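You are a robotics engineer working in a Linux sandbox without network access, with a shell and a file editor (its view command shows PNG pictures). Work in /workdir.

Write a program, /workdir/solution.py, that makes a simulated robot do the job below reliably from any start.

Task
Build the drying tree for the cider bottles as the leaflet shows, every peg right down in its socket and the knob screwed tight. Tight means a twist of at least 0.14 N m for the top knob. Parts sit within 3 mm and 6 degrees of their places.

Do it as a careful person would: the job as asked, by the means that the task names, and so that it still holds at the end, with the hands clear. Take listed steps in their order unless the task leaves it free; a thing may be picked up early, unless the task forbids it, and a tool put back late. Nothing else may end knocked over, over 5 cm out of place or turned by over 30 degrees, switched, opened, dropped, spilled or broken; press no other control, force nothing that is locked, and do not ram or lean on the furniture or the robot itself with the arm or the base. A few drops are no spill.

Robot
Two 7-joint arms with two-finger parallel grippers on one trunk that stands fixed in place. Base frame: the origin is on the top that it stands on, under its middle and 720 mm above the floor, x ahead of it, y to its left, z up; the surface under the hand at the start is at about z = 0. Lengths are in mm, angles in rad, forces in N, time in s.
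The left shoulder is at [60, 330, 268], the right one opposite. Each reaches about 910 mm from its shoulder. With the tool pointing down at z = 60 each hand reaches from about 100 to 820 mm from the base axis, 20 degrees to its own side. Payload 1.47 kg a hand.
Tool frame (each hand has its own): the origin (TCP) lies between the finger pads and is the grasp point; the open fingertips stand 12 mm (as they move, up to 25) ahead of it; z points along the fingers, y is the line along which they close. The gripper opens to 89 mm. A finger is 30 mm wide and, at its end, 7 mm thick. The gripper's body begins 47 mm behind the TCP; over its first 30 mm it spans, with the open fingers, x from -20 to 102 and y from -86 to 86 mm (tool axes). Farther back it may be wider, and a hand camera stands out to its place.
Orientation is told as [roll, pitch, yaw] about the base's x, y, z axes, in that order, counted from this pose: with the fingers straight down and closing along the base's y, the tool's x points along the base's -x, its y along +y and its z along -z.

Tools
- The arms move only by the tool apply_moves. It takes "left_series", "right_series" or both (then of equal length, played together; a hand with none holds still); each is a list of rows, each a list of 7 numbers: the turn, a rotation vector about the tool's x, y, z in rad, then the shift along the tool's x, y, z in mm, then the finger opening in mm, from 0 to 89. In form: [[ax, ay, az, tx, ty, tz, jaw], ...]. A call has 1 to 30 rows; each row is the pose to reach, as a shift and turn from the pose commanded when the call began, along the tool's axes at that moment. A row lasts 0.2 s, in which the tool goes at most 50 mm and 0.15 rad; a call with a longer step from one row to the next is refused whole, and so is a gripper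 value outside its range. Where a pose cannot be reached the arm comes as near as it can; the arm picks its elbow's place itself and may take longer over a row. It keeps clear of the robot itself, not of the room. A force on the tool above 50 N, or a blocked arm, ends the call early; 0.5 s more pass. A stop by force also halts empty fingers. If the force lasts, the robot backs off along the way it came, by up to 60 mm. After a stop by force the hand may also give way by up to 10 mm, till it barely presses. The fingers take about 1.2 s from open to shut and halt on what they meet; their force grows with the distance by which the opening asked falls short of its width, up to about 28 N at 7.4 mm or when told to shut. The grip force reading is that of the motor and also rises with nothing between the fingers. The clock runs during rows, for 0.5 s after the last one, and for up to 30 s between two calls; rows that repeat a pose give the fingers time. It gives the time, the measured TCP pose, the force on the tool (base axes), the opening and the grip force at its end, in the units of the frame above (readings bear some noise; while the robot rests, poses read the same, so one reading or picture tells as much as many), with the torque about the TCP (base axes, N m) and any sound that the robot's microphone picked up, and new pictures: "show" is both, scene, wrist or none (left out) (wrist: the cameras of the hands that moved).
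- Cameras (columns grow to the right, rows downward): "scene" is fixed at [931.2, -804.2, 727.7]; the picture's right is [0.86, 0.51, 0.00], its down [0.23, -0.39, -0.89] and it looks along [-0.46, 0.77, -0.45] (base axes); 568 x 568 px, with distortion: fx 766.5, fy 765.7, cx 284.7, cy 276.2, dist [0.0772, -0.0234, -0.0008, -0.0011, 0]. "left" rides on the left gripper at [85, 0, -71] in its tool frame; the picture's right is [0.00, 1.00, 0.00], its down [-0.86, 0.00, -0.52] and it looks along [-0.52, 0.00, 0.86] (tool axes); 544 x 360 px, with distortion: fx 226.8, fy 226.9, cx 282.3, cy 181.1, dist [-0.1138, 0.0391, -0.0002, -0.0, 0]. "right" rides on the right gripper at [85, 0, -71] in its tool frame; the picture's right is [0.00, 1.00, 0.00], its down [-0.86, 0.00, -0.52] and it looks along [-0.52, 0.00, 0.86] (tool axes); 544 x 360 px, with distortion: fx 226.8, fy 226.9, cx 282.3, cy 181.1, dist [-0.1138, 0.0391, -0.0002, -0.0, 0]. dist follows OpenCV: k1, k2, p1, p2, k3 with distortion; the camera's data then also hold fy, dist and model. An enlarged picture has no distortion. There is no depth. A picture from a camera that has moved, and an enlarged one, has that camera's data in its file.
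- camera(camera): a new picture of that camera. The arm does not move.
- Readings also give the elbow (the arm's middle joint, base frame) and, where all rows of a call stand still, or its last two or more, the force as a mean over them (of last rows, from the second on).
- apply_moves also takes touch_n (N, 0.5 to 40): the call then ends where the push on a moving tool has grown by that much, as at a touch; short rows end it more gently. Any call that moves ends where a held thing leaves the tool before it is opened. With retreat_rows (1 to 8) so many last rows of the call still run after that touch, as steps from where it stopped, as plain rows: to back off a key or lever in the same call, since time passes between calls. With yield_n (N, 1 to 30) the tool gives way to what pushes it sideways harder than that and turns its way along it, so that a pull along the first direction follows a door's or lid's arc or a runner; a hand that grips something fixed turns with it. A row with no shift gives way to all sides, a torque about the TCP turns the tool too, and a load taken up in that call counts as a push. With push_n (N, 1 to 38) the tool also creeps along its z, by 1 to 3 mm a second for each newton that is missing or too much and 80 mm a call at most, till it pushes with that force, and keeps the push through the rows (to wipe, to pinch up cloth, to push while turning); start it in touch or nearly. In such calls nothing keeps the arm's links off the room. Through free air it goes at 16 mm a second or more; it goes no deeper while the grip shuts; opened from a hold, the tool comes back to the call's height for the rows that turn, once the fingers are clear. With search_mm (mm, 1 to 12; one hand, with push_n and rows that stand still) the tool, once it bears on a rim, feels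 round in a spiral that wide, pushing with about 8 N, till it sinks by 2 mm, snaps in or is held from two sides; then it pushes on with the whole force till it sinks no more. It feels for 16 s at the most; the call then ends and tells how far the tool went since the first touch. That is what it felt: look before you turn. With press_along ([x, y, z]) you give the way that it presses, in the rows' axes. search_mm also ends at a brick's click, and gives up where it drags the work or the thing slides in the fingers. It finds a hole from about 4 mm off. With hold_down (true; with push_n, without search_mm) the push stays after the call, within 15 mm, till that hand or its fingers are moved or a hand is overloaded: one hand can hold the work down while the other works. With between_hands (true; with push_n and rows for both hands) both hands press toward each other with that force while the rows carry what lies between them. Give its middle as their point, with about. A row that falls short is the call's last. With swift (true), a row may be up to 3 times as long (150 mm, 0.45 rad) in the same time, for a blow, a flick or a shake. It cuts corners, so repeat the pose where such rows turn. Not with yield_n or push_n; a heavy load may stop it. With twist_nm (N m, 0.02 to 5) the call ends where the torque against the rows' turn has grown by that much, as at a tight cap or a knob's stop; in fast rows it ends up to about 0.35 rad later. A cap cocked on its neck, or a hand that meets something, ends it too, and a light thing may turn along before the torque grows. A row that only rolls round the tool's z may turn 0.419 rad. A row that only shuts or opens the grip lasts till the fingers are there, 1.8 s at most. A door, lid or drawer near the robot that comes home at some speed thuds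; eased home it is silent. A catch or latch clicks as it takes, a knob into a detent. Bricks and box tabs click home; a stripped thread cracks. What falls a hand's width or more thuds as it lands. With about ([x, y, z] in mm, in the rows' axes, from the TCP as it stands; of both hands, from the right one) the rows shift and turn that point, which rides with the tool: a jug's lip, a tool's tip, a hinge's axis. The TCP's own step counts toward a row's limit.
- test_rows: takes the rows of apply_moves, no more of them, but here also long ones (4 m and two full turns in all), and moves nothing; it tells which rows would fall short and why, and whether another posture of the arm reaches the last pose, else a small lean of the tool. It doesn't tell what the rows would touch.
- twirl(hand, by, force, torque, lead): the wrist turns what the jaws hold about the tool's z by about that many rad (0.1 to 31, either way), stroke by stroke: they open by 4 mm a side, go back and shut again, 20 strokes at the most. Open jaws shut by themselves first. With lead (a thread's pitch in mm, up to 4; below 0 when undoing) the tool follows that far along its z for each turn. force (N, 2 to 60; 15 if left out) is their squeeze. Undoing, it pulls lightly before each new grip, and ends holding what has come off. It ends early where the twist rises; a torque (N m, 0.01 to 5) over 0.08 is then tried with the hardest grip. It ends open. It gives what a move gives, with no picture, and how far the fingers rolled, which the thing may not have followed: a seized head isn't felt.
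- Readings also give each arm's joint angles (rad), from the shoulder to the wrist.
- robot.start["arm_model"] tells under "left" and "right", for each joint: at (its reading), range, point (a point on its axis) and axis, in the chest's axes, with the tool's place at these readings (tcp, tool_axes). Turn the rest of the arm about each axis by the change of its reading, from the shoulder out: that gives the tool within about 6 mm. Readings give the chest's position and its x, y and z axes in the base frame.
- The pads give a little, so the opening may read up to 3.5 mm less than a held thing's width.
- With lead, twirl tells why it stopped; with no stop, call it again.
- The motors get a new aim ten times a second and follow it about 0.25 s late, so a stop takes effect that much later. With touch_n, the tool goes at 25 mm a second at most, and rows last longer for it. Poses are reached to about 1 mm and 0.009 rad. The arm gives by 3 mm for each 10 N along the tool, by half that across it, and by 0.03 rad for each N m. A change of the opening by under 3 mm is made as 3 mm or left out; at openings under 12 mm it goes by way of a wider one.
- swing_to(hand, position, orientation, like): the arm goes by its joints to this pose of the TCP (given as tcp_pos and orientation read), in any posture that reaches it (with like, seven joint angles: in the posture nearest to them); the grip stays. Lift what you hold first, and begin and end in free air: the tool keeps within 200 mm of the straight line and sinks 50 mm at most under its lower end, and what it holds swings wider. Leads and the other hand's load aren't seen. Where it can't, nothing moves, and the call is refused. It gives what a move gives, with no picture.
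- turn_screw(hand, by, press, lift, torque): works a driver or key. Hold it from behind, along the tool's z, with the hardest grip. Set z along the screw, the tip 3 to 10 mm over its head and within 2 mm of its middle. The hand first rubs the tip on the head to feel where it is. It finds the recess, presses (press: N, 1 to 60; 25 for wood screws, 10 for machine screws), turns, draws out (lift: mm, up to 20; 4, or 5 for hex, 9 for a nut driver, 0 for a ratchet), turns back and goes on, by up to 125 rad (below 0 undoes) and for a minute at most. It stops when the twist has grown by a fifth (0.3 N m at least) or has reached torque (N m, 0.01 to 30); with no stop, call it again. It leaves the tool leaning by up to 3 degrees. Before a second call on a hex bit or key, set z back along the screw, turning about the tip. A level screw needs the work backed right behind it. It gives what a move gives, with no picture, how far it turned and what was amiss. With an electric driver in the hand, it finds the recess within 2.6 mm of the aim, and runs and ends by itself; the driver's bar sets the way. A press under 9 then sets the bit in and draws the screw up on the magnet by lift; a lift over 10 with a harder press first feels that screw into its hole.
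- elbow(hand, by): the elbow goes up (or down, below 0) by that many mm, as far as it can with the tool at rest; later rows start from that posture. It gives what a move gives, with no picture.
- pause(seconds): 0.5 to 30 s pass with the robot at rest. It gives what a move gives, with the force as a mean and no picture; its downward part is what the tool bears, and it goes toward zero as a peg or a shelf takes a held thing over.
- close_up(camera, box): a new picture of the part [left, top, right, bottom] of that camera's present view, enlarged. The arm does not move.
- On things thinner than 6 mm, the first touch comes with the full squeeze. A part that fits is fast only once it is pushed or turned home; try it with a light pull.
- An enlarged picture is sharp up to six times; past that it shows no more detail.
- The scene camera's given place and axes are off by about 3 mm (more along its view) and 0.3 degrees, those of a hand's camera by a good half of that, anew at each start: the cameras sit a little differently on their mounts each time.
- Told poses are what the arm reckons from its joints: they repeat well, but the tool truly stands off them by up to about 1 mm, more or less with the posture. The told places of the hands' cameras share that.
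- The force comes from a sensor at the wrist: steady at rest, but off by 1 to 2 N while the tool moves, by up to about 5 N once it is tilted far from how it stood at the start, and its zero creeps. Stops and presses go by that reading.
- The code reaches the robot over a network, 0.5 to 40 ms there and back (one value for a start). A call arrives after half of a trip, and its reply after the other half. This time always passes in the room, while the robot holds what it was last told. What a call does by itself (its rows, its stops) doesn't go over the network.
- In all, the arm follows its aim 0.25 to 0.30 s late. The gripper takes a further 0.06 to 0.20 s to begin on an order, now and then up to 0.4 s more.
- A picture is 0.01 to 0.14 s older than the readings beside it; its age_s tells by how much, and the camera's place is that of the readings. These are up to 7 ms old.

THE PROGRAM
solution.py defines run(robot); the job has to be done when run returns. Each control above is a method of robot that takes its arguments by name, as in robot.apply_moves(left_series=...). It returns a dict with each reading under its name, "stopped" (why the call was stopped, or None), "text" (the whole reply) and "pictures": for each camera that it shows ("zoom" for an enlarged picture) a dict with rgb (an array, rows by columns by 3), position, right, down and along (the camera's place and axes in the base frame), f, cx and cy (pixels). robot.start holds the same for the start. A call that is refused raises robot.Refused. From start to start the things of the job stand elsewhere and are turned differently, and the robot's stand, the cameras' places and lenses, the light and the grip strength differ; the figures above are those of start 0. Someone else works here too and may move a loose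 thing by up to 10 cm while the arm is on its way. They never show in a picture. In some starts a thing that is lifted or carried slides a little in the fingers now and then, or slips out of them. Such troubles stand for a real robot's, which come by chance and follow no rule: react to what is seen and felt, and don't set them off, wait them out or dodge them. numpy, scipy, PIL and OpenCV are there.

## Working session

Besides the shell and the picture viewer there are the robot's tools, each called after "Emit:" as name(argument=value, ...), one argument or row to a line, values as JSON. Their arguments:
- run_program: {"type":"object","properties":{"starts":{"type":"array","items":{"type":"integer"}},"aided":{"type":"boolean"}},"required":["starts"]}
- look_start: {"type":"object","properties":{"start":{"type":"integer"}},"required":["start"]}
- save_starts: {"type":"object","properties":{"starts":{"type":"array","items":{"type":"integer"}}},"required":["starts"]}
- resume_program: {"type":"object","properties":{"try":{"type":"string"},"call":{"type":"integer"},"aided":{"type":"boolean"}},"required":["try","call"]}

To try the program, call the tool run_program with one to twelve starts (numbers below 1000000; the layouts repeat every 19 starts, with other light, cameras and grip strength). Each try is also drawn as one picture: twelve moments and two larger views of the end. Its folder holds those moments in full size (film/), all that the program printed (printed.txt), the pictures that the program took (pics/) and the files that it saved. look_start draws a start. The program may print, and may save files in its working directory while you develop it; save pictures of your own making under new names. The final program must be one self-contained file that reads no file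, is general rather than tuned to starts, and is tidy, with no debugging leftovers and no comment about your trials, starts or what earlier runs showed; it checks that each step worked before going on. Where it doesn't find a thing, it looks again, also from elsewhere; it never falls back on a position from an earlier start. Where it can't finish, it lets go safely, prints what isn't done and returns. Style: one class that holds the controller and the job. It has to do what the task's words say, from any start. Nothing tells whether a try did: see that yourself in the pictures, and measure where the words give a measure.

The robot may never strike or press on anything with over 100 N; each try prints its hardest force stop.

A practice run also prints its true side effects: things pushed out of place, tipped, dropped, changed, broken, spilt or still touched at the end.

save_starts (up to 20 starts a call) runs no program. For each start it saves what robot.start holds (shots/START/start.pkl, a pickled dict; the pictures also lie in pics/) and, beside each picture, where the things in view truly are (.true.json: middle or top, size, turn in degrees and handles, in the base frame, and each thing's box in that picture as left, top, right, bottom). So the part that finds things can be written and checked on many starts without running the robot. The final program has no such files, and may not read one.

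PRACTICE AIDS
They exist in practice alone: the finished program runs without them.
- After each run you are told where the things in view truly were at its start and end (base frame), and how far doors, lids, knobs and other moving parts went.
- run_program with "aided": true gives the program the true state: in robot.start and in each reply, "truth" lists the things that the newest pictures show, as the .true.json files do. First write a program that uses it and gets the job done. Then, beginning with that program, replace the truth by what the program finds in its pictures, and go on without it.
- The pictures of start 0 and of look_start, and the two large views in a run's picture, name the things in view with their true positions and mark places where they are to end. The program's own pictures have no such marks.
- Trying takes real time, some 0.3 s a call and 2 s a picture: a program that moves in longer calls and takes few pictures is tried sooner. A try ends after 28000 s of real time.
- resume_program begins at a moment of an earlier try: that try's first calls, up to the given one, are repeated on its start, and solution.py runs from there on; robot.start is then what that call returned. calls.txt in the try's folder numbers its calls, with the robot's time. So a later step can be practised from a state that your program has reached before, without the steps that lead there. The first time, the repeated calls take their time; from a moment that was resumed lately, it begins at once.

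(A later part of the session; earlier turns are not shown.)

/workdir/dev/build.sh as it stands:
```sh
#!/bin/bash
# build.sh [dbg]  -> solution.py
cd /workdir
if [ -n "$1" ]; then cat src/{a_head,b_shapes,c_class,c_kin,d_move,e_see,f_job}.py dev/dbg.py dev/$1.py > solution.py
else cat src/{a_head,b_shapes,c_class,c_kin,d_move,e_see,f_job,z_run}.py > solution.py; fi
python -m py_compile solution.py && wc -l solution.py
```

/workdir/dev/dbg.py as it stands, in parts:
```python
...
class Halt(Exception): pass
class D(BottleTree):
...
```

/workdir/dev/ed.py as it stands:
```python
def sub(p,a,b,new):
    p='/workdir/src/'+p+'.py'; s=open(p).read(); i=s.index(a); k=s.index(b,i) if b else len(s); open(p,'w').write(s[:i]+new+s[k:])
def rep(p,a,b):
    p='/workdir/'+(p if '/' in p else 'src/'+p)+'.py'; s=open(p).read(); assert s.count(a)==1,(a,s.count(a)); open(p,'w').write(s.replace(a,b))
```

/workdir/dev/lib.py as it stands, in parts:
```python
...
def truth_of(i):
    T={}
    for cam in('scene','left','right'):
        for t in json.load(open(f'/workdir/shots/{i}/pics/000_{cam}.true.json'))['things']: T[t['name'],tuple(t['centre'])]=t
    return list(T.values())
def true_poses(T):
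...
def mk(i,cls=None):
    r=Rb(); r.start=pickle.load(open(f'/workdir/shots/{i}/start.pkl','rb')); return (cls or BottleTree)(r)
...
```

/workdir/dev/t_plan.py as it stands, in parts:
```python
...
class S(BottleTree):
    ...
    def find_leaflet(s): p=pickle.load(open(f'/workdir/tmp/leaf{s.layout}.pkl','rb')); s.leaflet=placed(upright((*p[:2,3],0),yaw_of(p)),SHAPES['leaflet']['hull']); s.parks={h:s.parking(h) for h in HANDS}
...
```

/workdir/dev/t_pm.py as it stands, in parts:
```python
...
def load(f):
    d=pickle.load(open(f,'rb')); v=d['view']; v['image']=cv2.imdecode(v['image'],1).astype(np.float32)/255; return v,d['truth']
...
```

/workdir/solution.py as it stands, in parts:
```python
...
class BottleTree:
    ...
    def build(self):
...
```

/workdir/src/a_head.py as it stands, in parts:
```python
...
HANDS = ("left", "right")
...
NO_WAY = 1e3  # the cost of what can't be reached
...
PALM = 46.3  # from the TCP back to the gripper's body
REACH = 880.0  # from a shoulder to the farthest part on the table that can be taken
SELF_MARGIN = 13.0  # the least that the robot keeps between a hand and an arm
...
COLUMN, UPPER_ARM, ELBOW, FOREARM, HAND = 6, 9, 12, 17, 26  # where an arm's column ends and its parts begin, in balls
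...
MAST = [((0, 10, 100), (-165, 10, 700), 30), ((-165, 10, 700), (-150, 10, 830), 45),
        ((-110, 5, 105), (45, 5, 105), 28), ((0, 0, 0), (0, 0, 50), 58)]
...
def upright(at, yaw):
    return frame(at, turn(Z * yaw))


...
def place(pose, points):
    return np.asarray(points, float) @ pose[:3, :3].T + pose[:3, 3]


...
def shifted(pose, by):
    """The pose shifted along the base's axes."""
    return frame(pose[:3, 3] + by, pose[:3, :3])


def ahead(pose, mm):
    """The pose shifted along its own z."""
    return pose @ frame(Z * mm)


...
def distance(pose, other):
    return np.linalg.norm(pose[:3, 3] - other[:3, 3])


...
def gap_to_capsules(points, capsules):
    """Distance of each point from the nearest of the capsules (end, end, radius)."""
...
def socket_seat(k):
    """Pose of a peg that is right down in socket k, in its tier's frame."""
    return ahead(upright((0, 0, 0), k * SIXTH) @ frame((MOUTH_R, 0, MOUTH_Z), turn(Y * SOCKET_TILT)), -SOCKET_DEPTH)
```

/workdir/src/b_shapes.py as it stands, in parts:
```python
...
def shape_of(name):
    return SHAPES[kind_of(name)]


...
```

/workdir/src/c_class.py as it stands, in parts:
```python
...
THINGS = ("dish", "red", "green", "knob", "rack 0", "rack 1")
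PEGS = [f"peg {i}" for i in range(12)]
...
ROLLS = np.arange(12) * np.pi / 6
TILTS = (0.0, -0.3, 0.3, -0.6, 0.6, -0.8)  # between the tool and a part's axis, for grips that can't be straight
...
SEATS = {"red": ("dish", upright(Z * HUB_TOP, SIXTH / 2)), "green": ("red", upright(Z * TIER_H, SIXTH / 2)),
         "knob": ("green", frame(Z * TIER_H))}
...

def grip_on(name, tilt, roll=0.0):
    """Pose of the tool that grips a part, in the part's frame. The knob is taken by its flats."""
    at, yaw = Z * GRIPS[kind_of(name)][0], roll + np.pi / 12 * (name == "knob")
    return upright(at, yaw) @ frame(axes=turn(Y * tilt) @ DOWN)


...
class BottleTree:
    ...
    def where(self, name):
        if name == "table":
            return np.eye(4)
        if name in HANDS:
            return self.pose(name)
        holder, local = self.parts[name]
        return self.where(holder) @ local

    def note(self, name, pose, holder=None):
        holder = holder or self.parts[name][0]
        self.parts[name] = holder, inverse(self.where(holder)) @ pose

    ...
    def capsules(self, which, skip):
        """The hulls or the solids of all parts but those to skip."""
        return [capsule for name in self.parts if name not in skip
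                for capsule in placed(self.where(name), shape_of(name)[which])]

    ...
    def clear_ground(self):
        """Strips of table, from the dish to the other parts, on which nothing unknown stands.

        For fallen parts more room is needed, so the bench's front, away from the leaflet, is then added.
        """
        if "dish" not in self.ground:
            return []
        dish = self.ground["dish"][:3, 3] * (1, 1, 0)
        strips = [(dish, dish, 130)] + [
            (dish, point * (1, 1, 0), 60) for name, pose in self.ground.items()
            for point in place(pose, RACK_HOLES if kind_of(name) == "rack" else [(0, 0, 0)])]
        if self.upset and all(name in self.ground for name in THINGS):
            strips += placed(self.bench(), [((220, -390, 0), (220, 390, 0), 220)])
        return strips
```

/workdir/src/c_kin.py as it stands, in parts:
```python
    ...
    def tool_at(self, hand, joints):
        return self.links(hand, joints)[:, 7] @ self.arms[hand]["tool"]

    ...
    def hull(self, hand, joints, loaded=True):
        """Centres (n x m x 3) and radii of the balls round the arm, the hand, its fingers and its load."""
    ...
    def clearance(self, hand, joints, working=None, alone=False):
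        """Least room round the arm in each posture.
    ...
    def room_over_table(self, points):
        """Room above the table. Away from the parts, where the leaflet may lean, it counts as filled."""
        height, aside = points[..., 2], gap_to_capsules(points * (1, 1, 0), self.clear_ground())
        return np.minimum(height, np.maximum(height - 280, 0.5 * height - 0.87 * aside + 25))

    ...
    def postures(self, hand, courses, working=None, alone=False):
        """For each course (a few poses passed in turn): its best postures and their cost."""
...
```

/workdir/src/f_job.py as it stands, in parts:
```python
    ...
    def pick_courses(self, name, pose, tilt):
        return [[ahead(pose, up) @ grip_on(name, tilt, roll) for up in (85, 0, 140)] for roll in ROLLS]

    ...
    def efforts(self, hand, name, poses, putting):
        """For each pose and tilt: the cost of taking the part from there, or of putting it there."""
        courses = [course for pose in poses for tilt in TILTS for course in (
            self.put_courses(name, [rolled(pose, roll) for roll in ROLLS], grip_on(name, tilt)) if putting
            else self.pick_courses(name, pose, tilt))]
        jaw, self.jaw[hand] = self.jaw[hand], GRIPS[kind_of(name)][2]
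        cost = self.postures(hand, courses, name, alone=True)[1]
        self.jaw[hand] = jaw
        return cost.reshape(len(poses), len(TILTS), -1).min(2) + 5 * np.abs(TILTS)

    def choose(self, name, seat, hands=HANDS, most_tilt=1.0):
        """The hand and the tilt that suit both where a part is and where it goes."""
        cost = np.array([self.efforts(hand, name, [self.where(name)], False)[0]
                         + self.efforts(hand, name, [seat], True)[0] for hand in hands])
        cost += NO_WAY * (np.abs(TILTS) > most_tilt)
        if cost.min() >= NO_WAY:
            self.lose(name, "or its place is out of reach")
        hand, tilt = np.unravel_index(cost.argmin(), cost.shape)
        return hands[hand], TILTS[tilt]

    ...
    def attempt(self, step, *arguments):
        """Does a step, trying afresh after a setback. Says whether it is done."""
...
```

```bash
cd /workdir && cat > dev/t_far.py <<'EOF'
src=open('dev/t_plan.py').read().split("for i in map(str")[0]
exec(src)
i=9; j=mk(i,S); j.layout=i; j.near=99; j.notes=[]; j.n=j.sw=0; P=true_poses(truth_of(i))
if len(P)<6: P=true_poses(pickle.load(open(f'tmp/truth{i}.pkl','rb')))
for n,p in P.items(): j.note(n,p); j.ground[n]=p
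j.missing=[]; j.find_leaflet(); j.parts['red']=SEATS['red']; j.parts['green']=SEATS['green']
k=upright((862,277,0),np.radians(26)); j.note('knob',k); j.ground['knob']=k
j.jaw['left']=70
print('put',j.efforts('left','knob',[j.where('green')@SEATS['knob'][1]],True).round(1))
for tilt in (-0.3,-0.6,-0.8,-0.9,-1.0,-1.1,-1.2,0.6,0.8,1.0):
  for ups in ((85,0,140),(85,0)):
    cs=[[ahead(k,up)@grip_on('knob',tilt,r) for up in ups] for r in ROLLS]
    q,c=j.postures('left',cs,'knob',alone=True); b=c.argmin()
    miss=[round(distance(j.tool_at('left',q[b,s])[0],cs[b][s]),1) for s in range(len(ups))]
    print(tilt,ups,round(c[b],1),b,'miss',miss,'room',[round(float(j.clearance('left',q[b,s][None],'knob' if s else None,True)[0])) for s in range(len(ups))],'j4',q[b,:,3].round(2),'j6',q[b,:,5].round(2))
print(j.arms['left']['limits'].round(2).tolist())
EOF
OMP_NUM_THREADS=1 python dev/t_far.py
```

```text
put [[   0.1    1.7    1.7 1021.4 1021.4 1035. ]]
-0.3 (85, 0, 140) 1000.3 3 miss [np.float64(133.2), np.float64(128.4), np.float64(143.4)] room [46, 35, 65] j4 [0.78 0.78 0.78] j6 [1.45 1.36 1.51]
-0.3 (85, 0) 1000.3 3 miss [np.float64(133.2), np.float64(128.4)] room [46, 35] j4 [0.78 0.78] j6 [1.45 1.36]
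-0.6 (85, 0, 140) 1.5 0 miss [np.float64(0.0), np.float64(0.0), np.float64(0.0)] room [65, 25, 74] j4 [0.71 0.68 0.59] j6 [0.89 0.79 1.02]
-0.6 (85, 0) 1.5 0 miss [np.float64(0.0), np.float64(0.0)] room [65, 25] j4 [0.71 0.68] j6 [0.89 0.79]
-0.8 (85, 0, 140) 1016.7 2 miss [np.float64(126.5), np.float64(126.7), np.float64(132.5)] room [35, 4, 57] j4 [0.87 0.87 0.87] j6 [1.35 1.27 1.4 ]
-0.8 (85, 0) 1016.7 2 miss [np.float64(126.5), np.float64(126.7)] room [35, 4] j4 [0.87 0.87] j6 [1.35 1.27]
-0.9 (85, 0, 140) 1017.5 2 miss [np.float64(139.9), np.float64(142.3), np.float64(145.3)] room [17, 9, 24] j4 [0.1 0.1 0.1] j6 [1.89 1.8  1.89]
-0.9 (85, 0) 1017.5 2 miss [np.float64(139.9), np.float64(142.3)] room [17, 9] j4 [0.1 0.1] j6 [1.89 1.8 ]
-1.0 (85, 0, 140) 1016.8 2 miss [np.float64(145.6), np.float64(149.7), np.float64(149.1)] room [12, 9, 18] j4 [0.11 0.11 0.11] j6 [1.92 1.84 1.92]
-1.0 (85, 0) 1016.8 2 miss [np.float64(145.6), np.float64(149.7)] room [12, 9] j4 [0.11 0.11] j6 [1.92 1.84]
-1.1 (85, 0, 140) 1021.9 2 miss [np.float64(151.2), np.float64(157.0), np.float64(152.2)] room [9, 6, 13] j4 [0.12 0.12 0.12] j6 [1.95 1.88 1.94]
-1.1 (85, 0) 1021.9 2 miss [np.float64(151.2), np.float64(157.0)] room [9, 6] j4 [0.12 0.12] j6 [1.95 1.88]
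-1.2 (85, 0, 140) 1027.1 2 miss [np.float64(156.6), np.float64(164.3), np.float64(154.5)] room [6, 3, 8] j4 [0.12 0.12 0.12] j6 [1.98 1.92 1.97]
-1.2 (85, 0) 1027.1 2 miss [np.float64(156.6), np.float64(164.3)] room [6, 3] j4 [0.12 0.12] j6 [1.98 1.92]
0.6 (85, 0, 140) 0.7 6 miss [np.float64(0.0), np.float64(0.0), np.float64(0.0)] room [65, 36, 74] j4 [0.71 0.68 0.59] j6 [0.89 0.79 1.02]
0.6 (85, 0) 0.5 6 miss [np.float64(0.0), np.float64(0.0)] room [65, 36] j4 [0.71 0.68] j6 [0.89 0.79]
0.8 (85, 0, 140) 0.5 6 miss [np.float64(0.0), np.float64(0.0), np.float64(0.0)] room [65, 35, 81] j4 [0.99 0.92 0.97] j6 [0.64 0.57 0.72]
0.8 (85, 0) 0.5 6 miss [np.float64(0.0), np.float64(0.0)] room [65, 35] j4 [0.99 0.92] j6 [0.64 0.57]
1.0 (85, 0, 140) 1.0 6 miss [np.float64(0.0), np.float64(0.0), np.float64(0.0)] room [64, 31, 88] j4 [1.07 0.96 1.08] j6 [0.65 0.61 0.7 ]
1.0 (85, 0) 1.0 6 miss [np.float64(0.0), np.float64(0.0)] room [64, 31] j4 [1.07 0.96] j6 [0.65 0.61]
[[-3.05, 3.05], [-2.02, 2.06], [-3.05, 3.05], [-0.05, 3.16], [-3.05, 3.05], [-1.66, 3.11], [-3.05, 3.05]]
```

```bash
cd /workdir && cat > dev/t_scan.py <<'EOF'
src=open('dev/t_plan.py').read().split("for i in map(str")[0]
exec(src)
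for i in map(int,sys.argv[1:]):
    j=mk(i,S); j.layout=i; j.near=99; j.notes=[]; j.n=j.sw=0; P=true_poses(truth_of(i))
    if len(P)<6: P=true_poses(pickle.load(open(f'tmp/truth{i}.pkl','rb')))
    for n,p in P.items(): j.note(n,p); j.ground[n]=p
    j.missing=[]; j.find_leaflet(); out=[]
    if i==13: P['dish']=shifted(P['dish'],(44,-16,0)); j.note('dish',P['dish'])
    for name in ('red','green','knob'):
        base,seat=SEATS[name]; seat=j.where(base)@seat
        put=np.array([j.efforts(h,name,[seat],True)[0] for h in HANDS])
        for a in range(0,360,45):
            p=shifted(P[name],100*np.array([np.cos(np.radians(a)),np.sin(np.radians(a)),0]))
            if gap_to_capsules(place(p,shape_of(name)['body']),j.capsules('hull',[name])+MAST+j.leaflet).min()<10: continue
            j.note(name,p); j.ground[name]=p
            take=np.array([j.efforts(h,name,[p],False)[0] for h in HANDS])
            if (take+put).min()>25: out.append('%s%d(%d,%d):%.0f/%.0f'%(name[0],a,*p[:2,3],(take+put).min(),take.min()))
        j.ground[name]=P[name]; j.parts[name]=SEATS[name]
        if name=='red':
            for k in range(6): j.parts[PEGS[2*k]]='red',socket_seat(k)
    print(i,' '.join(out),flush=True)
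EOF
export OMP_NUM_THREADS=1; time (timeout 400 python dev/t_scan.py 0 1 2 3 4 5 6 7 8 9 > tmp/s1.txt 2>&1 & timeout 400 python dev/t_scan.py 10 11 12 13 14 15 16 17 18 > tmp/s2.txt 2>&1; wait); cat tmp/s1.txt tmp/s2.txt
```

```text
0 
1 k0(878,249):1000/4 k45(848,319):1000/3 k315(848,178):1001/4
2 
3 k0(860,229):1000/3 k315(830,158):1001/3
4 
5 k0(867,287):1000/8 k45(837,357):1000/3 k315(837,216):1001/4
6 
7 k0(863,349):1000/4
8 k0(858,248):1003/3
9 k0(874,283):1000/4 k45(844,353):1000/3 k315(844,212):1003/4
10 k0(900,264):1000/1000 k45(870,334):1000/11 k315(870,193):1004/1003
11 
12 r180(97,-245):1027/1025 r225(126,-315):1033/1030
13 
14 k0(910,327):1001/1001 k45(880,397):1001/4 k315(880,256):1004/3
15 k0(882,210):1003/3 k45(852,280):1001/3 k315(852,139):1003/3
16 k0(838,246):1001/4
17 
18 
real	1m31.871s
user	2m45.339s
sys	0m8.225s
```

```bash
cd /workdir && python - <<'EOF'
exec(open('dev/ed.py').read())
import re
def r(f,a,b):
    p=f'src/{f}.py'; s=open(p).read(); assert s.count(a)==1,(f,a,s.count(a)); open(p,'w').write(s.replace(a,b))
r('c_class','''def grip_on(name, tilt, roll=0.0):''','''def tilts_for(name):
    """The knob is so low that a hand can lean far over it only with its camera on the upper side."""
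    return np.array((*TILTS[:-1], 0.8, 1.0) if name == "knob" else TILTS)


def grip_on(name, tilt, roll=0.0):''')
r('f_job','''        courses = [course for pose in poses for tilt in TILTS for course in (
''','''        tilts = tilts_for(name)
        courses = [course for pose in poses for tilt in tilts for course in (
''')
r('f_job','''cost.reshape(len(poses), len(TILTS), -1).min(2) + 5 * np.abs(TILTS)''','''cost.reshape(len(poses), len(tilts), -1).min(2) + 5 * np.abs(tilts)''')
r('f_job','''        cost = np.array([self.efforts(hand, name, [self.where(name)], False)[0]
                         + self.efforts(hand, name, [seat], True)[0] for hand in hands])
        cost += NO_WAY * (np.abs(TILTS) > most_tilt)
''','''        tilts = tilts_for(name)
        taking = np.array([self.efforts(hand, name, [self.where(name)], False)[0] for hand in hands])
        putting = np.array([self.efforts(hand, name, [seat], True)[0] for hand in hands])
        if name == "knob":  # taken at a tilt, it is first set down nearer and taken again
            putting[:, 1:] = np.minimum(putting[:, 1:], 20)
        cost = taking + putting + NO_WAY * (np.abs(tilts) > most_tilt)
''')
r('f_job','return hands[hand], TILTS[tilt]','return hands[hand], tilts[tilt]')
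r('a_head','REACH = 880.0','REACH = 895.0')
EOF
dev/build.sh; cat dev/lib.py | head -20; cat > dev/t_far2.py <<'EOF'
src=open('dev/t_plan.py').read().split("for i in map(str")[0]
exec(src)
for tag in sys.argv[1:]:
    i,x,y=map(int,tag.split(','))
    j=mk(i,S); j.layout=i; j.near=99; j.notes=[]; j.n=j.sw=0; P=true_poses(truth_of(i))
    if len(P)<6: P=true_poses(pickle.load(open(f'tmp/truth{i}.pkl','rb')))
    if x: P['knob'][:2,3]=x,y
    for n,p in P.items(): j.note(n,p); j.ground[n]=p
    j.missing=[]; j.find_leaflet(); j.parts['red']=SEATS['red']; j.parts['green']=SEATS['green']
    for k in range(6): j.parts[PEGS[2*k]]='red',socket_seat(k)
    print(tag,j.attempt(j.put_knob),j.notes,flush=True)
EOF
export OMP_NUM_THREADS=1; time (timeout 300 python dev/t_far2.py 9,862,277 1,878,249 3,830,158 5,867,287 10,900,264 10,870,193 10,0,0 9,0,0 0,0,0 > tmp/s1.txt 2>&1 & timeout 300 python dev/t_far2.py 14,910,327 14,880,397 15,852,139 16,838,246 7,863,349 14,0,0 15,0,0 13,0,0 > tmp/s2.txt 2>&1; wait); cat tmp/s1.txt tmp/s2.txt; cat dev/full.py
```

```text
1714 solution.py
import pickle,json,time,sys,glob,os
ORDER='a_head b_shapes c_class c_kin d_move e_see f_job'.split()
exec(compile(''.join(open(f'/workdir/src/{n}.py').read() for n in ORDER),'lib_src','exec'))
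sys.path.insert(0,'/workdir/dev'); from mont import mont
np.set_printoptions(suppress=True,precision=2,linewidth=200)
class Rb:
    class Refused(Exception): pass
def truth_of(i):
    T={}
    for cam in('scene','left','right'):
        for t in json.load(open(f'/workdir/shots/{i}/pics/000_{cam}.true.json'))['things']: T[t['name'],tuple(t['centre'])]=t
    return list(T.values())
def true_poses(T):
    out={}
    for n,m in(('dish','drip dish'),('red','red tier'),('green','green tier'),('knob','top knob')):
        for t in T:
            if t['name']==m: out[n]=upright((*t['centre'][:2],t['foot_top_z'][0]),np.radians(t['yaw']+(30 if n=='dish' else 0)))
    pegs=[t for t in T if t['name']=='bottle peg']
    if len(pegs)==12:
        pegs.sort(key=lambda t:t['centre'][0]+2*t['centre'][1])
9,862,277 True ['Lknob/0.6', 'Lknob']
1,878,249 True ['Lknob/0.6', 'Rknob']
3,830,158 True ['Lknob/0.6', 'Lknob']
5,867,287 True ['Lknob/0.8', 'Lknob']
Setback: knob or its place is out of reach
Setback: knob or its place is out of reach
Setback: knob or its place is out of reach
Setback: knob or its place is out of reach
Setback: knob or its place is out of reach
Setback: knob or its place is out of reach
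Setback: knob or its place is out of reach
Setback: knob or its place is out of reach
10,900,264 False []
Setback: knob or its place is out of reach
Setback: knob or its place is out of reach
Setback: knob or its place is out of reach
Setback: knob or its place is out of reach
Setback: knob or its place is out of reach
Setback: knob or its place is out of reach
Setback: knob or its place is out of reach
Setback: knob or its place is out of reach
10,870,193 False []
10,0,0 True ['Lknob/0.3', 'Lknob']
9,0,0 True ['Lknob/0.3', 'Lknob']
0,0,0 True ['Lknob']
14,910,327 True ['Lknob/0.8', 'Lknob']
14,880,397 True ['Lknob/0.6', 'Lknob']
15,852,139 True ['Lknob/0.6', 'Lknob']
16,838,246 True ['Lknob/0.6', 'Lknob']
7,863,349 True ['Lknob/0.6', 'Lknob']
14,0,0 True ['Lknob/0.3', 'Lknob']
15,0,0 True ['Lknob/0.3', 'Lknob']
13,0,0 True ['Lknob/-0.3', 'Lknob']
def run(robot):
    j = D(robot); t0 = time.process_time()
    try: j.build()
    except Halt as e: print('HALT', e)
    print('calls', j.n, 't', j.state['t'], 'cpu %.0f' % (time.process_time() - t0))
real	0m58.182s
user	1m41.285s
sys	0m1.809s
```

```bash
cd /workdir && python - <<'EOF'
def r(f,a,b):
    p=f'src/{f}.py'; s=open(p).read(); assert s.count(a)==1,(f,a,s.count(a)); open(p,'w').write(s.replace(a,b))
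r('f_job','putting[:, 1:] = np.minimum(putting[:, 1:], 20)','putting[:, 1:] = putting[:, :1] + 2')
EOF
dev/build.sh; cat > dev/t_far.py <<'EOF'
src=open('dev/t_plan.py').read().split("for i in map(str")[0]
exec(src)
i=10; j=mk(i,S); j.layout=i; j.near=99; j.notes=[]; j.n=j.sw=0; P=true_poses(truth_of(i))
if len(P)<6: P=true_poses(pickle.load(open(f'tmp/truth{i}.pkl','rb')))
for n,p in P.items(): j.note(n,p); j.ground[n]=p
j.missing=[]; j.find_leaflet(); j.parts['red']=SEATS['red']; j.parts['green']=SEATS['green']
for xy in ((900,264),(870,193)):
  k=shifted(P['knob'],(*xy,0)-P['knob'][:3,3]); j.note('knob',k); j.ground['knob']=k
  j.jaw['left']=70
  for tilt in (0.6,0.8,1.0):
    cs=j.pick_courses('knob',k,tilt)
    q,c=j.postures('left',cs,'knob',alone=True)
    for b in range(12):
      miss=[int(distance(j.tool_at('left',q[b,s])[0],cs[b][s])) for s in range(3)]
      if max(miss)<25: print(xy,tilt,round(c[b],1),b,'miss',miss,'room',[round(float(j.clearance('left',q[b,s][None],'knob' if s else None,True)[0])) for s in range(3)],'j4',q[b,:,3].round(2),'j7',q[b,:,6].round(2))
EOF
OMP_NUM_THREADS=1 python dev/t_far.py
```

```text
1714 solution.py
(900, 264) 0.6 1126.8 4 miss [2, 6, 5] room [-81, -158, -65] j4 [0.39 0.31 0.31] j7 [-0.64 -0.64 -0.56]
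(900, 264) 0.6 1069.7 5 miss [0, 0, 0] room [-15, -95, 2] j4 [0.7  0.59 0.62] j7 [0.18 0.2  0.17]
(900, 264) 0.8 1050.9 4 miss [0, 0, 0] room [15, -65, 38] j4 [0.88 0.76 0.88] j7 [-1.04 -1.12 -0.96]
(900, 264) 0.8 1043.0 5 miss [0, 0, 0] room [34, -44, 54] j4 [1.05 0.95 1.06] j7 [0.29 0.32 0.27]
(900, 264) 0.8 1095.7 6 miss [0, 0, 0] room [-55, -126, -25] j4 [0.66 0.4  0.62] j7 [0.98 1.05 0.93]
(900, 264) 1.0 1047.4 4 miss [0, 0, 0] room [9, -57, 55] j4 [0.98 0.83 1.01] j7 [-1.57 -1.69 -1.45]
(900, 264) 1.0 1059.1 5 miss [0, 0, 0] room [24, -67, 63] j4 [1.18 1.03 1.21] j7 [0.44 0.48 0.42]
(900, 264) 1.0 1065.5 6 miss [0, 0, 0] room [-40, -88, 1] j4 [0.91 0.74 0.93] j7 [1.29 1.39 1.21]
(870, 193) 0.6 1033.5 4 miss [0, 0, 0] room [22, -27, 41] j4 [0.92 0.88 0.88] j7 [-0.54 -0.58 -0.51]
(870, 193) 0.6 1030.8 5 miss [0, 0, 0] room [40, -19, 57] j4 [0.97 0.93 0.93] j7 [0.35 0.38 0.33]
(870, 193) 0.6 1086.7 6 miss [3, 6, 9] room [-79, -113, -19] j4 [0.4  0.31 0.53] j7 [0.91 0.97 0.88]
(870, 193) 0.8 1114.4 3 miss [0, 2, 0] room [-60, -146, -57] j4 [0.51 0.37 0.37] j7 [-1.37 -1.4  -1.25]
(870, 193) 0.8 1032.2 4 miss [0, 0, 0] room [45, -21, 82] j4 [1.09 0.99 1.1 ] j7 [-1.14 -1.27 -1.05]
(870, 193) 0.8 1028.9 5 miss [0, 0, 0] room [49, -3, 69] j4 [1.17 1.08 1.18] j7 [0.81 0.91 0.73]
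(870, 193) 0.8 1048.9 6 miss [0, 0, 0] room [-22, -61, -13] j4 [0.85 0.76 0.83] j7 [0.92 1.01 0.88]
(870, 193) 1.0 1081.9 3 miss [0, 0, 0] room [-27, -111, -1] j4 [0.79 0.61 0.8 ] j7 [-1.61 -1.67 -1.53]
(870, 193) 1.0 1029.5 4 miss [0, 0, 0] room [30, -8, 64] j4 [1.14 1.01 1.19] j7 [-1.68 -1.88 -1.52]
(870, 193) 1.0 1035.0 5 miss [0, 0, 0] room [49, -19, 76] j4 [1.13 0.95 1.2 ] j7 [1.64 1.95 1.39]
(870, 193) 1.0 1041.4 6 miss [0, 0, 0] room [-31, -45, 2] j4 [1.03 0.91 1.04] j7 [1.13 1.25 1.06]
```

```bash
cd /workdir && python - <<'EOF'
def r(f,a,b):
    p=f'src/{f}.py'; s=open(p).read(); assert s.count(a)==1,(f,a,s.count(a)); open(p,'w').write(s.replace(a,b))
r('c_class','''"""Strips of table, from the dish to the other parts, on which nothing unknown stands.
''','''"""Strips of table, from the dish and from the knob to the other parts, on which nothing unknown stands.
''')
r('c_class','''        if self.upset and all(name in self.ground for name in THINGS):
''','''        if "knob" in self.ground:
            strips += [(self.ground["knob"][:3, 3] * (1, 1, 0), pose[:3, 3] * (1, 1, 0), 60)
                       for pose in self.ground.values()]
        if self.upset and all(name in self.ground for name in THINGS):
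''')
EOF
dev/build.sh; export OMP_NUM_THREADS=1; time (timeout 300 python dev/t_far2.py 9,862,277 1,878,249 3,830,158 5,867,287 10,900,264 10,870,193 10,0,0 9,0,0 0,0,0 > tmp/s1.txt 2>&1 & timeout 300 python dev/t_far2.py 14,910,327 14,880,397 15,852,139 16,838,246 7,863,349 14,0,0 15,0,0 13,0,0 > tmp/s2.txt 2>&1; wait); cat tmp/s1.txt tmp/s2.txt | uniq; (timeout 300 python dev/t_plan.py 13 10 > tmp/s1.txt 2>&1 & timeout 300 python dev/t_plan.py 0 18 > tmp/s2.txt 2>&1; wait); cat tmp/s1.txt tmp/s2.txt; cat dev/dbg.py | head -60
```

```text
1717 solution.py
9,862,277 True ['Lknob/0.6', 'Lknob']
1,878,249 True ['Lknob/0.6', 'Rknob']
3,830,158 True ['Lknob/0.6', 'Lknob']
5,867,287 True ['Lknob/0.8', 'Lknob']
Setback: knob or its place is out of reach
10,900,264 False []
Setback: knob or its place is out of reach
10,870,193 False []
10,0,0 True ['Lknob/0.3', 'Lknob']
9,0,0 True ['Lknob/0.3', 'Lknob']
0,0,0 True ['Lknob']
14,910,327 True ['Lknob/0.8', 'Lknob']
14,880,397 True ['Lknob/0.6', 'Lknob']
15,852,139 True ['Lknob/0.6', 'Lknob']
16,838,246 True ['Lknob/0.6', 'Lknob']
7,863,349 True ['Lknob/0.6', 'Lknob']
14,0,0 True ['Lknob/0.3', 'Lknob']
15,0,0 True ['Lknob/0.3', 'Lknob']
13,0,0 True ['Lknob']
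The tree is built.
13 87s 401 94 leaf 21 sh 70 Rdish Rred L6/-0.6 p-0.8 L11 L7 R5 L10 L1 Lgreen Lknob L8 p-0.3 L9 L2 L3 L0 C R4/-0.3 p-0.3
The tree is built.
10 91s 413 106 leaf 49 sh 99 Lred L0/-0.3 p-0.3 L10/0.3 p0.3 R2 L7 R5 L11 Lgreen Lknob/0.3 Lknob L8/0.3 L1 R3 L9 R4 L6 C
The tree is built.
0 84s 389 93 leaf 30 sh 46 Rred R6/-0.8 p-0.6 L11/-0.3 p-0.3 L7 L4 L9 L2 Lgreen Lknob L8/-0.6 p0.3 L1 R5 L10 L3 L0 C
The tree is built.
18 76s 398 102 leaf 39 sh 99 Lred L10/0.3 p0.3 L0/0.3 L8 L7 L1 L6 Lgreen Lknob L2/0.3 p0.3 R5 R4 L11 L9 L3 C


import pickle, time, os
LOG = open('log.txt', 'w')
np.set_printoptions(suppress=True, precision=2, linewidth=220)
def log(*a): print(*a, file=LOG, flush=True)
TRUE = {'dish': 'drip dish', 'red': 'red tier', 'green': 'green tier', 'knob': 'top knob', 'peg': 'bottle peg'}
KEYS = ('width', 'opening', 'jaw', 'parks', 'leaflet', 'calibrated', 'mount', 'missing', 'parts', 'ground', 'at_work', 'proud', 'way_out', 'shunned', 'upset', 'fallen', 'circled')
class Halt(Exception): pass
class D(BottleTree):
    n = 0; views = 0; keep = True; halt_on_slip = False
    def __init__(s, robot, state=None):
        if 'left' not in robot.start['pictures'] or 'right' not in robot.start['pictures']:
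            robot.start['pictures'] = {h: robot.camera(camera=h)['pictures'][h] for h in HANDS}
        BottleTree.__init__(s, robot)
        if state: s.calibrated = set(HANDS); s.__dict__.update(pickle.load(open('/workdir/runs/' + state, 'rb')))
    def dump(s): pickle.dump({k: getattr(s, k) for k in KEYS if hasattr(s, k)}, open(f'state{s.n:03d}.pkl', 'wb'))
    def call(s, control, **a):
        s.n += 1
        try: r = BottleTree.call(s, control, **a)
        except s.robot.Refused as e: log(s.n, 'REFUSED', control, str(e)[:300]); s.n -= 0; raise
        h = a.get('hand') or ('left' if 'left_series' in a else 'right')
        if control not in ('camera', 'close_up'):
            extra = [l.replace('the force on the tool changed by as much as was asked', 'TOUCH').split('; the commanded pose')[0] for l in r['text'].split('\n') if l and not l.startswith(('left', 'right', 'chest', 't:'))]
            log(f'  {s.n}', r['t'], control[:5], h[0], {k: v for k, v in a.items() if 'series' not in k and k not in ('hand', 'like', 'orientation', 'position', 'press_along', 'lead', 'force', 'torque')} or '',
                r[h + '_tcp_pos'], r[h + '_orientation'], 'F', r[h + '_contact_force'], 'w', r[h + '_grip_width'], r[h + '_grasp_force'], str(extra)[:400] if extra else '',
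                *((s.joints(h), r['stopped']) if control == 'twirl' else (s.joints(h),) if control == 'swing_to' or extra else ()))
        return r
    def truth(s): return [(t['name'], t['centre'], t['yaw'], t['tilt']) for t in s.state.get('truth') or []]
    def err(s, name):
        k = kind_of(name); T = [t for t in s.state.get('truth') or [] if t['name'] == TRUE.get(k)]
        if not T: return ''
        mid = {'dish': 35, 'red': 67.5, 'green': 62.5, 'knob': 18, 'peg': 60}[k]; p = s.where(name); c = place(p, Z * mid)
        t = min(T, key=lambda t: np.linalg.norm(c - t['centre']))
        y = '' if k == 'peg' else '%.1f' % np.degrees(wrap(yaw_of(p) - np.radians(t['yaw'] + 30 * (k == 'dish')), SIXTH / (1 + (k == 'knob'))))
        return f"err {c - t['centre']} yaw {y} tilt {np.degrees(tilt_of(p)):.1f}/{t['tilt']}"
    def save(s, view, name, form=None):
        if not s.keep: return
        s.views += 1
        im = (view['image'] * 255).astype(np.uint8); im = cv2.resize(im, None, fx=2, fy=2, interpolation=cv2.INTER_CUBIC)
        pts = outline(s.screened(view, name), form or shape_of(name), s.where(name))[0]
        for u in project(view, pts): cv2.circle(im, tuple(int(x) for x in np.round((u + .5) * 2 - .5)), 1, (255, 255, 0), -1)
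        cv2.imwrite(f'v{s.n:03d}_{name.replace(" ", "")}.jpg', im[..., ::-1], [cv2.IMWRITE_JPEG_QUALITY, 80])
    def case(s, view, name, kind):
        v = dict(view, image=cv2.imencode('.png', np.round(view['image'] * 255).astype(np.uint8))[1])
        pickle.dump(dict(view=v, name=name, state={k: x for k, x in s.state.items() if k not in ('pictures', 'text', 'arm_model')}, **{k: getattr(s, k) for k in KEYS if hasattr(s, k)}, arms=s.arms), open(f'case{s.n:03d}_{kind}.pkl', 'wb'))
    def measure(s, view, name, span=14.0, form=None):
        old = s.where(name); ok = BottleTree.measure(s, view, name, span, form); p = s.where(name)
        if not ok: s.case(view, name, 'miss')
        log(f'  {s.n} measure', name, ok, 'share %.2f' % SHARES[-1], p[:3, 3], 'yaw %.1f' % np.degrees(yaw_of(p)), 'moved', p[:3, 3] - old[:3, 3], s.err(name)); s.save(view, name, form); return ok
    def measure_lean(s, view, peg):
        r = BottleTree.measure_lean(s, view, peg); log(f'  {s.n} lean', peg, 'share %.2f' % SHARES[-1], s.err(peg)); s.save(view, peg); return r
    def measure_load(s, view, hand):
        name = s.on(hand)[0]; s.case(view, name, 'load'); old = s.parts[name][1]; ok = BottleTree.measure_load(s, view, hand); d = s.parts[name][1] @ inverse(old)
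        log(f'  {s.n} load', name, ok, 'shares', np.array(SHARES[-2:]), 'slid', d[:3, 3], np.degrees(Rotation.from_matrix(d[:3, :3]).as_rotvec()), s.err(name)); s.save(view, name); return ok
    def sits(s, hand, peg):
        r = BottleTree.sits(s, hand, peg); log(f'  {s.n} sits', r, 'share %.2f' % SHARES[-1], s.err(peg))
        if not r: s.case(s.last_zoom, peg, 'out')
        return r
    def zoom(s, *a, **k): s.last_zoom = BottleTree.zoom(s, *a, **k); return s.last_zoom
real	1m0.217s
user	1m40.809s
sys	0m1.968s
```

```bash
cd /workdir && cat > dev/t_far.py <<'EOF'
src=open('dev/t_plan.py').read().split("for i in map(str")[0]
exec(src)
i=10; j=mk(i,S); j.layout=i; j.near=99; j.notes=[]; j.n=j.sw=0; P=true_poses(truth_of(i))
if len(P)<6: P=true_poses(pickle.load(open(f'tmp/truth{i}.pkl','rb')))
for n,p in P.items(): j.note(n,p); j.ground[n]=p
j.missing=[]; j.find_leaflet(); j.parts['red']=SEATS['red']; j.parts['green']=SEATS['green']
for xy in ((900,264),(870,193)):
  k=shifted(P['knob'],(*xy,0)-P['knob'][:3,3]); j.note('knob',k); j.ground['knob']=k
  j.jaw['left']=70
  for tilt in (0.6,0.8):
    cs=j.pick_courses('knob',k,tilt)
    q,c=j.postures('left',cs,'knob',alone=True); b=5
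    C,r=j.hull('left',q[b,1][None],False)
    ab=(j.room_over_table(C)-r)[0]; pa=(gap_to_capsules(C,j.capsules('hull',['knob']))-r)[0]
    print(xy,tilt,round(c[b]),'ground',ab[ELBOW:].min().round(),C[0,ELBOW+ab[ELBOW:].argmin()].round(),'parts',pa[ELBOW:].min().round(),C[0,ELBOW+pa[ELBOW:].argmin()].round())
print({n:p[:2,3].round() for n,p in P.items()})
EOF
OMP_NUM_THREADS=1 python dev/t_far.py
```

```text
(900, 264) 0.6 1070 ground -17.0 [364. 381. 268.] parts 48.0 [710. 359. 204.]
(900, 264) 0.8 1043 ground 5.0 [362. 375. 310.] parts 5.0 [678. 309. 160.]
(870, 193) 0.6 1031 ground 12.0 [865. 234.  24.] parts 63.0 [680. 243. 203.]
(870, 193) 0.8 1029 ground 12.0 [867. 234.  24.] parts 19.0 [643. 227. 155.]
{'dish': array([426.,  75.]), 'red': array([ 316., -134.]), 'green': array([696., 185.]), 'knob': array([800., 264.]), 'rack 0': array([170., -28.]), 'rack 1': array([611., 337.])}
```

```bash
cd /workdir && python - <<'EOF'
def r(f,a,b):
    p=f'src/{f}.py'; s=open(p).read(); assert s.count(a)==1,(f,a,s.count(a)); open(p,'w').write(s.replace(a,b))
r('c_class','''"""Strips of table, from the dish and from the knob to the other parts, on which nothing unknown stands.
''','''"""Strips of table, from the dish to the other parts, on which nothing unknown stands.
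''')
r('c_class','''        if "knob" in self.ground:
            strips += [(self.ground["knob"][:3, 3] * (1, 1, 0), pose[:3, 3] * (1, 1, 0), 60)
                       for pose in self.ground.values()]
''','')
r('c_class','(*TILTS[:-1], 0.8, 1.0)','(*TILTS[:-1], 0.8)')
EOF
cat > dev/farknob.py <<'EOF'
class K(D):
    keep=False; forced=False
    def put_pegs(s,*a): pass
    def centre_tiers(s): pass
    def tighten(s,h): raise Halt('knob on stud')
    def choose(s,name,seat,hands=HANDS,most_tilt=1.0):
        h,t=D.choose(s,name,seat,hands,most_tilt)
        if name=='knob' and most_tilt and 0<abs(t)<0.5 and s.where('dish')[0,3]>400: h,t='left',0.8
        if name=='knob': print('knob',s.where('knob')[:2,3].round(),h,t)
        return h,t
def run(robot):
    j = K(robot)
    try: j.build()
    except Halt as e: print('HALT', e)
EOF
diff -r old/src_050 src; dev/build.sh farknob
```

```text
diff -r old/src_050/a_head.py src/a_head.py
35c35
< REACH = 880.0  # from a shoulder to the farthest part on the table that can be taken
---
> REACH = 895.0  # from a shoulder to the farthest part on the table that can be taken
diff -r old/src_050/c_class.py src/c_class.py
34a35,39
> def tilts_for(name):
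>     """The knob is so low that a hand can lean far over it only with its camera on the upper side."""
>     return np.array((*TILTS[:-1], 0.8) if name == "knob" else TILTS)
> 
> 
diff -r old/src_050/f_job.py src/f_job.py
48c48,49
<         courses = [course for pose in poses for tilt in TILTS for course in (
---
>         tilts = tilts_for(name)
>         courses = [course for pose in poses for tilt in tilts for course in (
54c55
<         return cost.reshape(len(poses), len(TILTS), -1).min(2) + 5 * np.abs(TILTS)
---
>         return cost.reshape(len(poses), len(tilts), -1).min(2) + 5 * np.abs(tilts)
58,60c59,64
<         cost = np.array([self.efforts(hand, name, [self.where(name)], False)[0]
<                          + self.efforts(hand, name, [seat], True)[0] for hand in hands])
<         cost += NO_WAY * (np.abs(TILTS) > most_tilt)
---
>         tilts = tilts_for(name)
>         taking = np.array([self.efforts(hand, name, [self.where(name)], False)[0] for hand in hands])
>         putting = np.array([self.efforts(hand, name, [seat], True)[0] for hand in hands])
>         if name == "knob":  # taken at a tilt, it is first set down nearer and taken again
>             putting[:, 1:] = putting[:, :1] + 2
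>         cost = taking + putting + NO_WAY * (np.abs(tilts) > most_tilt)
64c68
<         return hands[hand], TILTS[tilt]
---
>         return hands[hand], tilts[tilt]
1831 solution.py
```

Emit:
run_program(
  starts=[1016,1017],
  aided=true,
)

```text
start 1016: the program ran to its end; ended at 163 s after 110 calls; force stops 0; side effects: tree knob is still touched; picture: runs/051_start1016/film.png
truly, at the start (base frame, mm): drip dish middle [357.0, 84.0, 35.0], turned 61.0 degrees; red tier middle [268.0, -221.0, 68.0], turned 164.0 degrees; green tier middle [645.0, 145.0, 63.0], turned 43.0 degrees; bottle peg middle [140.0, -163.0, 66.0], turned 35.0 degrees; bottle peg middle [183.0, -133.0, 66.0], turned 35.0 degrees; bottle peg middle [225.0, -103.0, 66.0], turned 35.0 degrees; bottle peg middle [110.0, -120.0, 66.0], turned 35.0 degrees; bottle peg middle [153.0, -90.0, 66.0], turned 35.0 degrees; bottle peg middle [195.0, -60.0, 66.0], turned 35.0 degrees; bottle peg middle [569.0, 275.0, 66.0], turned 36.0 degrees; bottle peg middle [611.0, 305.0, 66.0], turned 36.0 degrees; bottle peg middle [653.0, 336.0, 66.0], turned 36.0 degrees; bottle peg middle [538.0, 317.0, 66.0], turned 36.0 degrees; bottle peg middle [580.0, 347.0, 66.0], turned 36.0 degrees; bottle peg middle [622.0, 378.0, 66.0], turned 36.0 degrees; top knob middle [774.0, 283.0, 18.0], turned 28.0 degrees
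truly, at the end (base frame, mm): drip dish middle [357.0, 84.0, 35.0], turned 61.0 degrees; red tier middle [358.0, 84.0, 118.0], turned -179.0 degrees; green tier middle [358.0, 83.0, 228.0], turned 31.0 degrees; bottle peg middle [140.0, -163.0, 66.0], turned 35.0 degrees; bottle peg middle [183.0, -133.0, 66.0], turned 35.0 degrees; bottle peg middle [225.0, -103.0, 66.0], turned 35.0 degrees; bottle peg middle [110.0, -120.0, 66.0], turned 35.0 degrees; bottle peg middle [153.0, -90.0, 66.0], turned 35.0 degrees; bottle peg middle [195.0, -60.0, 66.0], turned 35.0 degrees; bottle peg middle [569.0, 275.0, 66.0], turned 36.0 degrees; bottle peg middle [611.0, 305.0, 66.0], turned 36.0 degrees; bottle peg middle [653.0, 336.0, 66.0], turned 36.0 degrees; bottle peg middle [538.0, 317.0, 66.0], turned 36.0 degrees; bottle peg middle [580.0, 347.0, 66.0], turned 36.0 degrees; bottle peg middle [622.0, 378.0, 66.0], turned 36.0 degrees; top knob middle [358.0, 83.0, 307.0], turned -29.0 degrees
knob [778. 285.] left 0.3
knob [588. 132.] left 0.0
HALT knob on stud

start 1017: the program ran to its end; ended at 172 s after 114 calls; force stops 0; side effects: tree knob is still touched; picture: runs/051_start1017/film.png
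truly, at the start (base frame, mm): drip dish middle [426.0, 75.0, 35.0], turned -129.0 degrees; red tier middle [316.0, -134.0, 68.0], turned 65.0 degrees; green tier middle [696.0, 185.0, 63.0], turned 71.0 degrees; bottle peg middle [142.0, -79.0, 66.0], turned 35.0 degrees; bottle peg middle [185.0, -49.0, 66.0], turned 35.0 degrees; bottle peg middle [228.0, -20.0, 66.0], turned 35.0 degrees; bottle peg middle [113.0, -37.0, 66.0], turned 35.0 degrees; bottle peg middle [155.0, -7.0, 66.0], turned 35.0 degrees; bottle peg middle [198.0, 23.0, 66.0], turned 35.0 degrees; bottle peg middle [602.0, 280.0, 66.0], turned 54.0 degrees; bottle peg middle [632.0, 322.0, 66.0], turned 54.0 degrees; bottle peg middle [663.0, 364.0, 66.0], turned 54.0 degrees; bottle peg middle [560.0, 310.0, 66.0], turned 54.0 degrees; bottle peg middle [590.0, 353.0, 66.0], turned 54.0 degrees; bottle peg middle [621.0, 395.0, 66.0], turned 54.0 degrees; top knob middle [800.0, 264.0, 18.0], turned 17.0 degrees
truly, at the end (base frame, mm): drip dish middle [426.0, 75.0, 35.0], turned -129.0 degrees; red tier middle [427.0, 76.0, 118.0], turned 111.0 degrees; green tier middle [427.0, 75.0, 228.0], turned 21.0 degrees; bottle peg middle [142.0, -79.0, 66.0], turned 35.0 degrees; bottle peg middle [185.0, -49.0, 66.0], turned 35.0 degrees; bottle peg middle [228.0, -20.0, 66.0], turned 35.0 degrees; bottle peg middle [113.0, -37.0, 66.0], turned 35.0 degrees; bottle peg middle [155.0, -7.0, 66.0], turned 35.0 degrees; bottle peg middle [198.0, 23.0, 66.0], turned 35.0 degrees; bottle peg middle [602.0, 280.0, 66.0], turned 54.0 degrees; bottle peg middle [632.0, 322.0, 66.0], turned 54.0 degrees; bottle peg middle [663.0, 364.0, 66.0], turned 54.0 degrees; bottle peg middle [560.0, 310.0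, 66.0], turned 54.0 degrees; bottle peg middle [590.0, 353.0, 66.0], turned 54.0 degrees; bottle peg middle [621.0, 395.0, 66.0], turned 54.0 degrees; top knob middle [427.0, 75.0, 307.0], turned -160.0 degrees
knob [800. 265.] left 0.8
knob [587. 141.] left 0.0
HALT knob on stud
```

```bash
cd /workdir && grep -c -E 'FAIL|leant|blocked' runs/051_*/log.txt; cat > dev/farres.py <<'EOF'
def run(robot):
    j = D(robot); j.keep=False
    R=np.radians
    P={'dish':upright((357,84,0),R(91)),'red':upright((268,-221,0),0),'green':upright((645,145,0),0),'knob':upright((774,283,0),R(28)),
       'rack 0':upright((167.5,-111.5,0),R(35)),'rack 1':upright((595.5,326,0),R(36))}
    for n,p in P.items(): j.note(n,p); j.ground[n]=p
    j.note('red',upright((357,84,50),R(-178)),'dish'); j.note('green',upright((357,84,165),R(32)),'red')
    for k,i in enumerate((1,2,3,6,7,9)): j.parts[PEGS[i]]='red',socket_seat(k)
    j.calibrated=set(HANDS); j.at_work='left'; j.missing=['knob']; j.jaw['left']=70
    def stop(h): raise Halt('knob on stud')
    j.tighten=stop
    try: print(j.attempt(j.put_knob))
    except Halt as e: print('HALT', e)
EOF
dev/build.sh farres
```

```text
runs/051_start1016/log.txt:0
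runs/051_start1017/log.txt:0
1830 solution.py
```

Emit:
resume_program(
  try="050_start1016",
  call=212,
  aided=true,
)

```text
start 1016: the program ran to its end; ended at 393 s after 37 calls; force stops 0; side effects: tree knob is still touched; picture: runs/052_start1016/film.png
truly, at the start (base frame, mm): drip dish middle [357.0, 84.0, 35.0], turned 61.0 degrees; red tier middle [268.0, -221.0, 68.0], turned 164.0 degrees; green tier middle [645.0, 145.0, 63.0], turned 43.0 degrees; bottle peg middle [140.0, -163.0, 66.0], turned 35.0 degrees; bottle peg middle [183.0, -133.0, 66.0], turned 35.0 degrees; bottle peg middle [225.0, -103.0, 66.0], turned 35.0 degrees; bottle peg middle [110.0, -120.0, 66.0], turned 35.0 degrees; bottle peg middle [153.0, -90.0, 66.0], turned 35.0 degrees; bottle peg middle [195.0, -60.0, 66.0], turned 35.0 degrees; bottle peg middle [569.0, 275.0, 66.0], turned 36.0 degrees; bottle peg middle [611.0, 305.0, 66.0], turned 36.0 degrees; bottle peg middle [653.0, 336.0, 66.0], turned 36.0 degrees; bottle peg middle [538.0, 317.0, 66.0], turned 36.0 degrees; bottle peg middle [580.0, 347.0, 66.0], turned 36.0 degrees; bottle peg middle [622.0, 378.0, 66.0], turned 36.0 degrees; top knob middle [774.0, 283.0, 18.0], turned 28.0 degrees
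truly, at the end (base frame, mm): drip dish middle [357.0, 84.0, 35.0], turned 61.0 degrees; red tier middle [357.0, 84.0, 118.0], turned -178.0 degrees; green tier middle [357.0, 84.0, 228.0], turned 32.0 degrees; bottle peg middle [140.0, -163.0, 66.0], turned 35.0 degrees; bottle peg middle [388.0, 141.0, 121.0], turned 139.0 degrees; bottle peg middle [323.0, 139.0, 121.0], turned 32.0 degrees; bottle peg middle [327.0, 27.0, 121.0], turned 25.0 degrees; bottle peg middle [153.0, -90.0, 66.0], turned 35.0 degrees; bottle peg middle [195.0, -60.0, 66.0], turned 35.0 degrees; bottle peg middle [293.0, 82.0, 121.0], turned -64.0 degrees; bottle peg middle [391.0, 29.0, 121.0], turned -58.0 degrees; bottle peg middle [653.0, 336.0, 66.0], turned 36.0 degrees; bottle peg middle [422.0, 86.0, 121.0], turned 3.0 degrees; bottle peg middle [580.0, 347.0, 66.0], turned 36.0 degrees; bottle peg middle [622.0, 378.0, 66.0], turned 36.0 degrees; top knob middle [357.0, 84.0, 307.0], turned 33.0 degrees
HALT knob on stud
```

```bash
cd /workdir && grep -c -E 'FAIL|leant|blocked' runs/052_start1016/log.txt; dev/build.sh && awk 'length>120' solution.py | wc -l; grep -n -i -E 'open\(|pickle|truth|debug|trial|start [0-9]|layout|TODO' solution.py; tail -4 solution.py; cp solution.py old/solution_053.py
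```

```text
0
1714 solution.py
0


def run(robot):
    BottleTree(robot).build()
```

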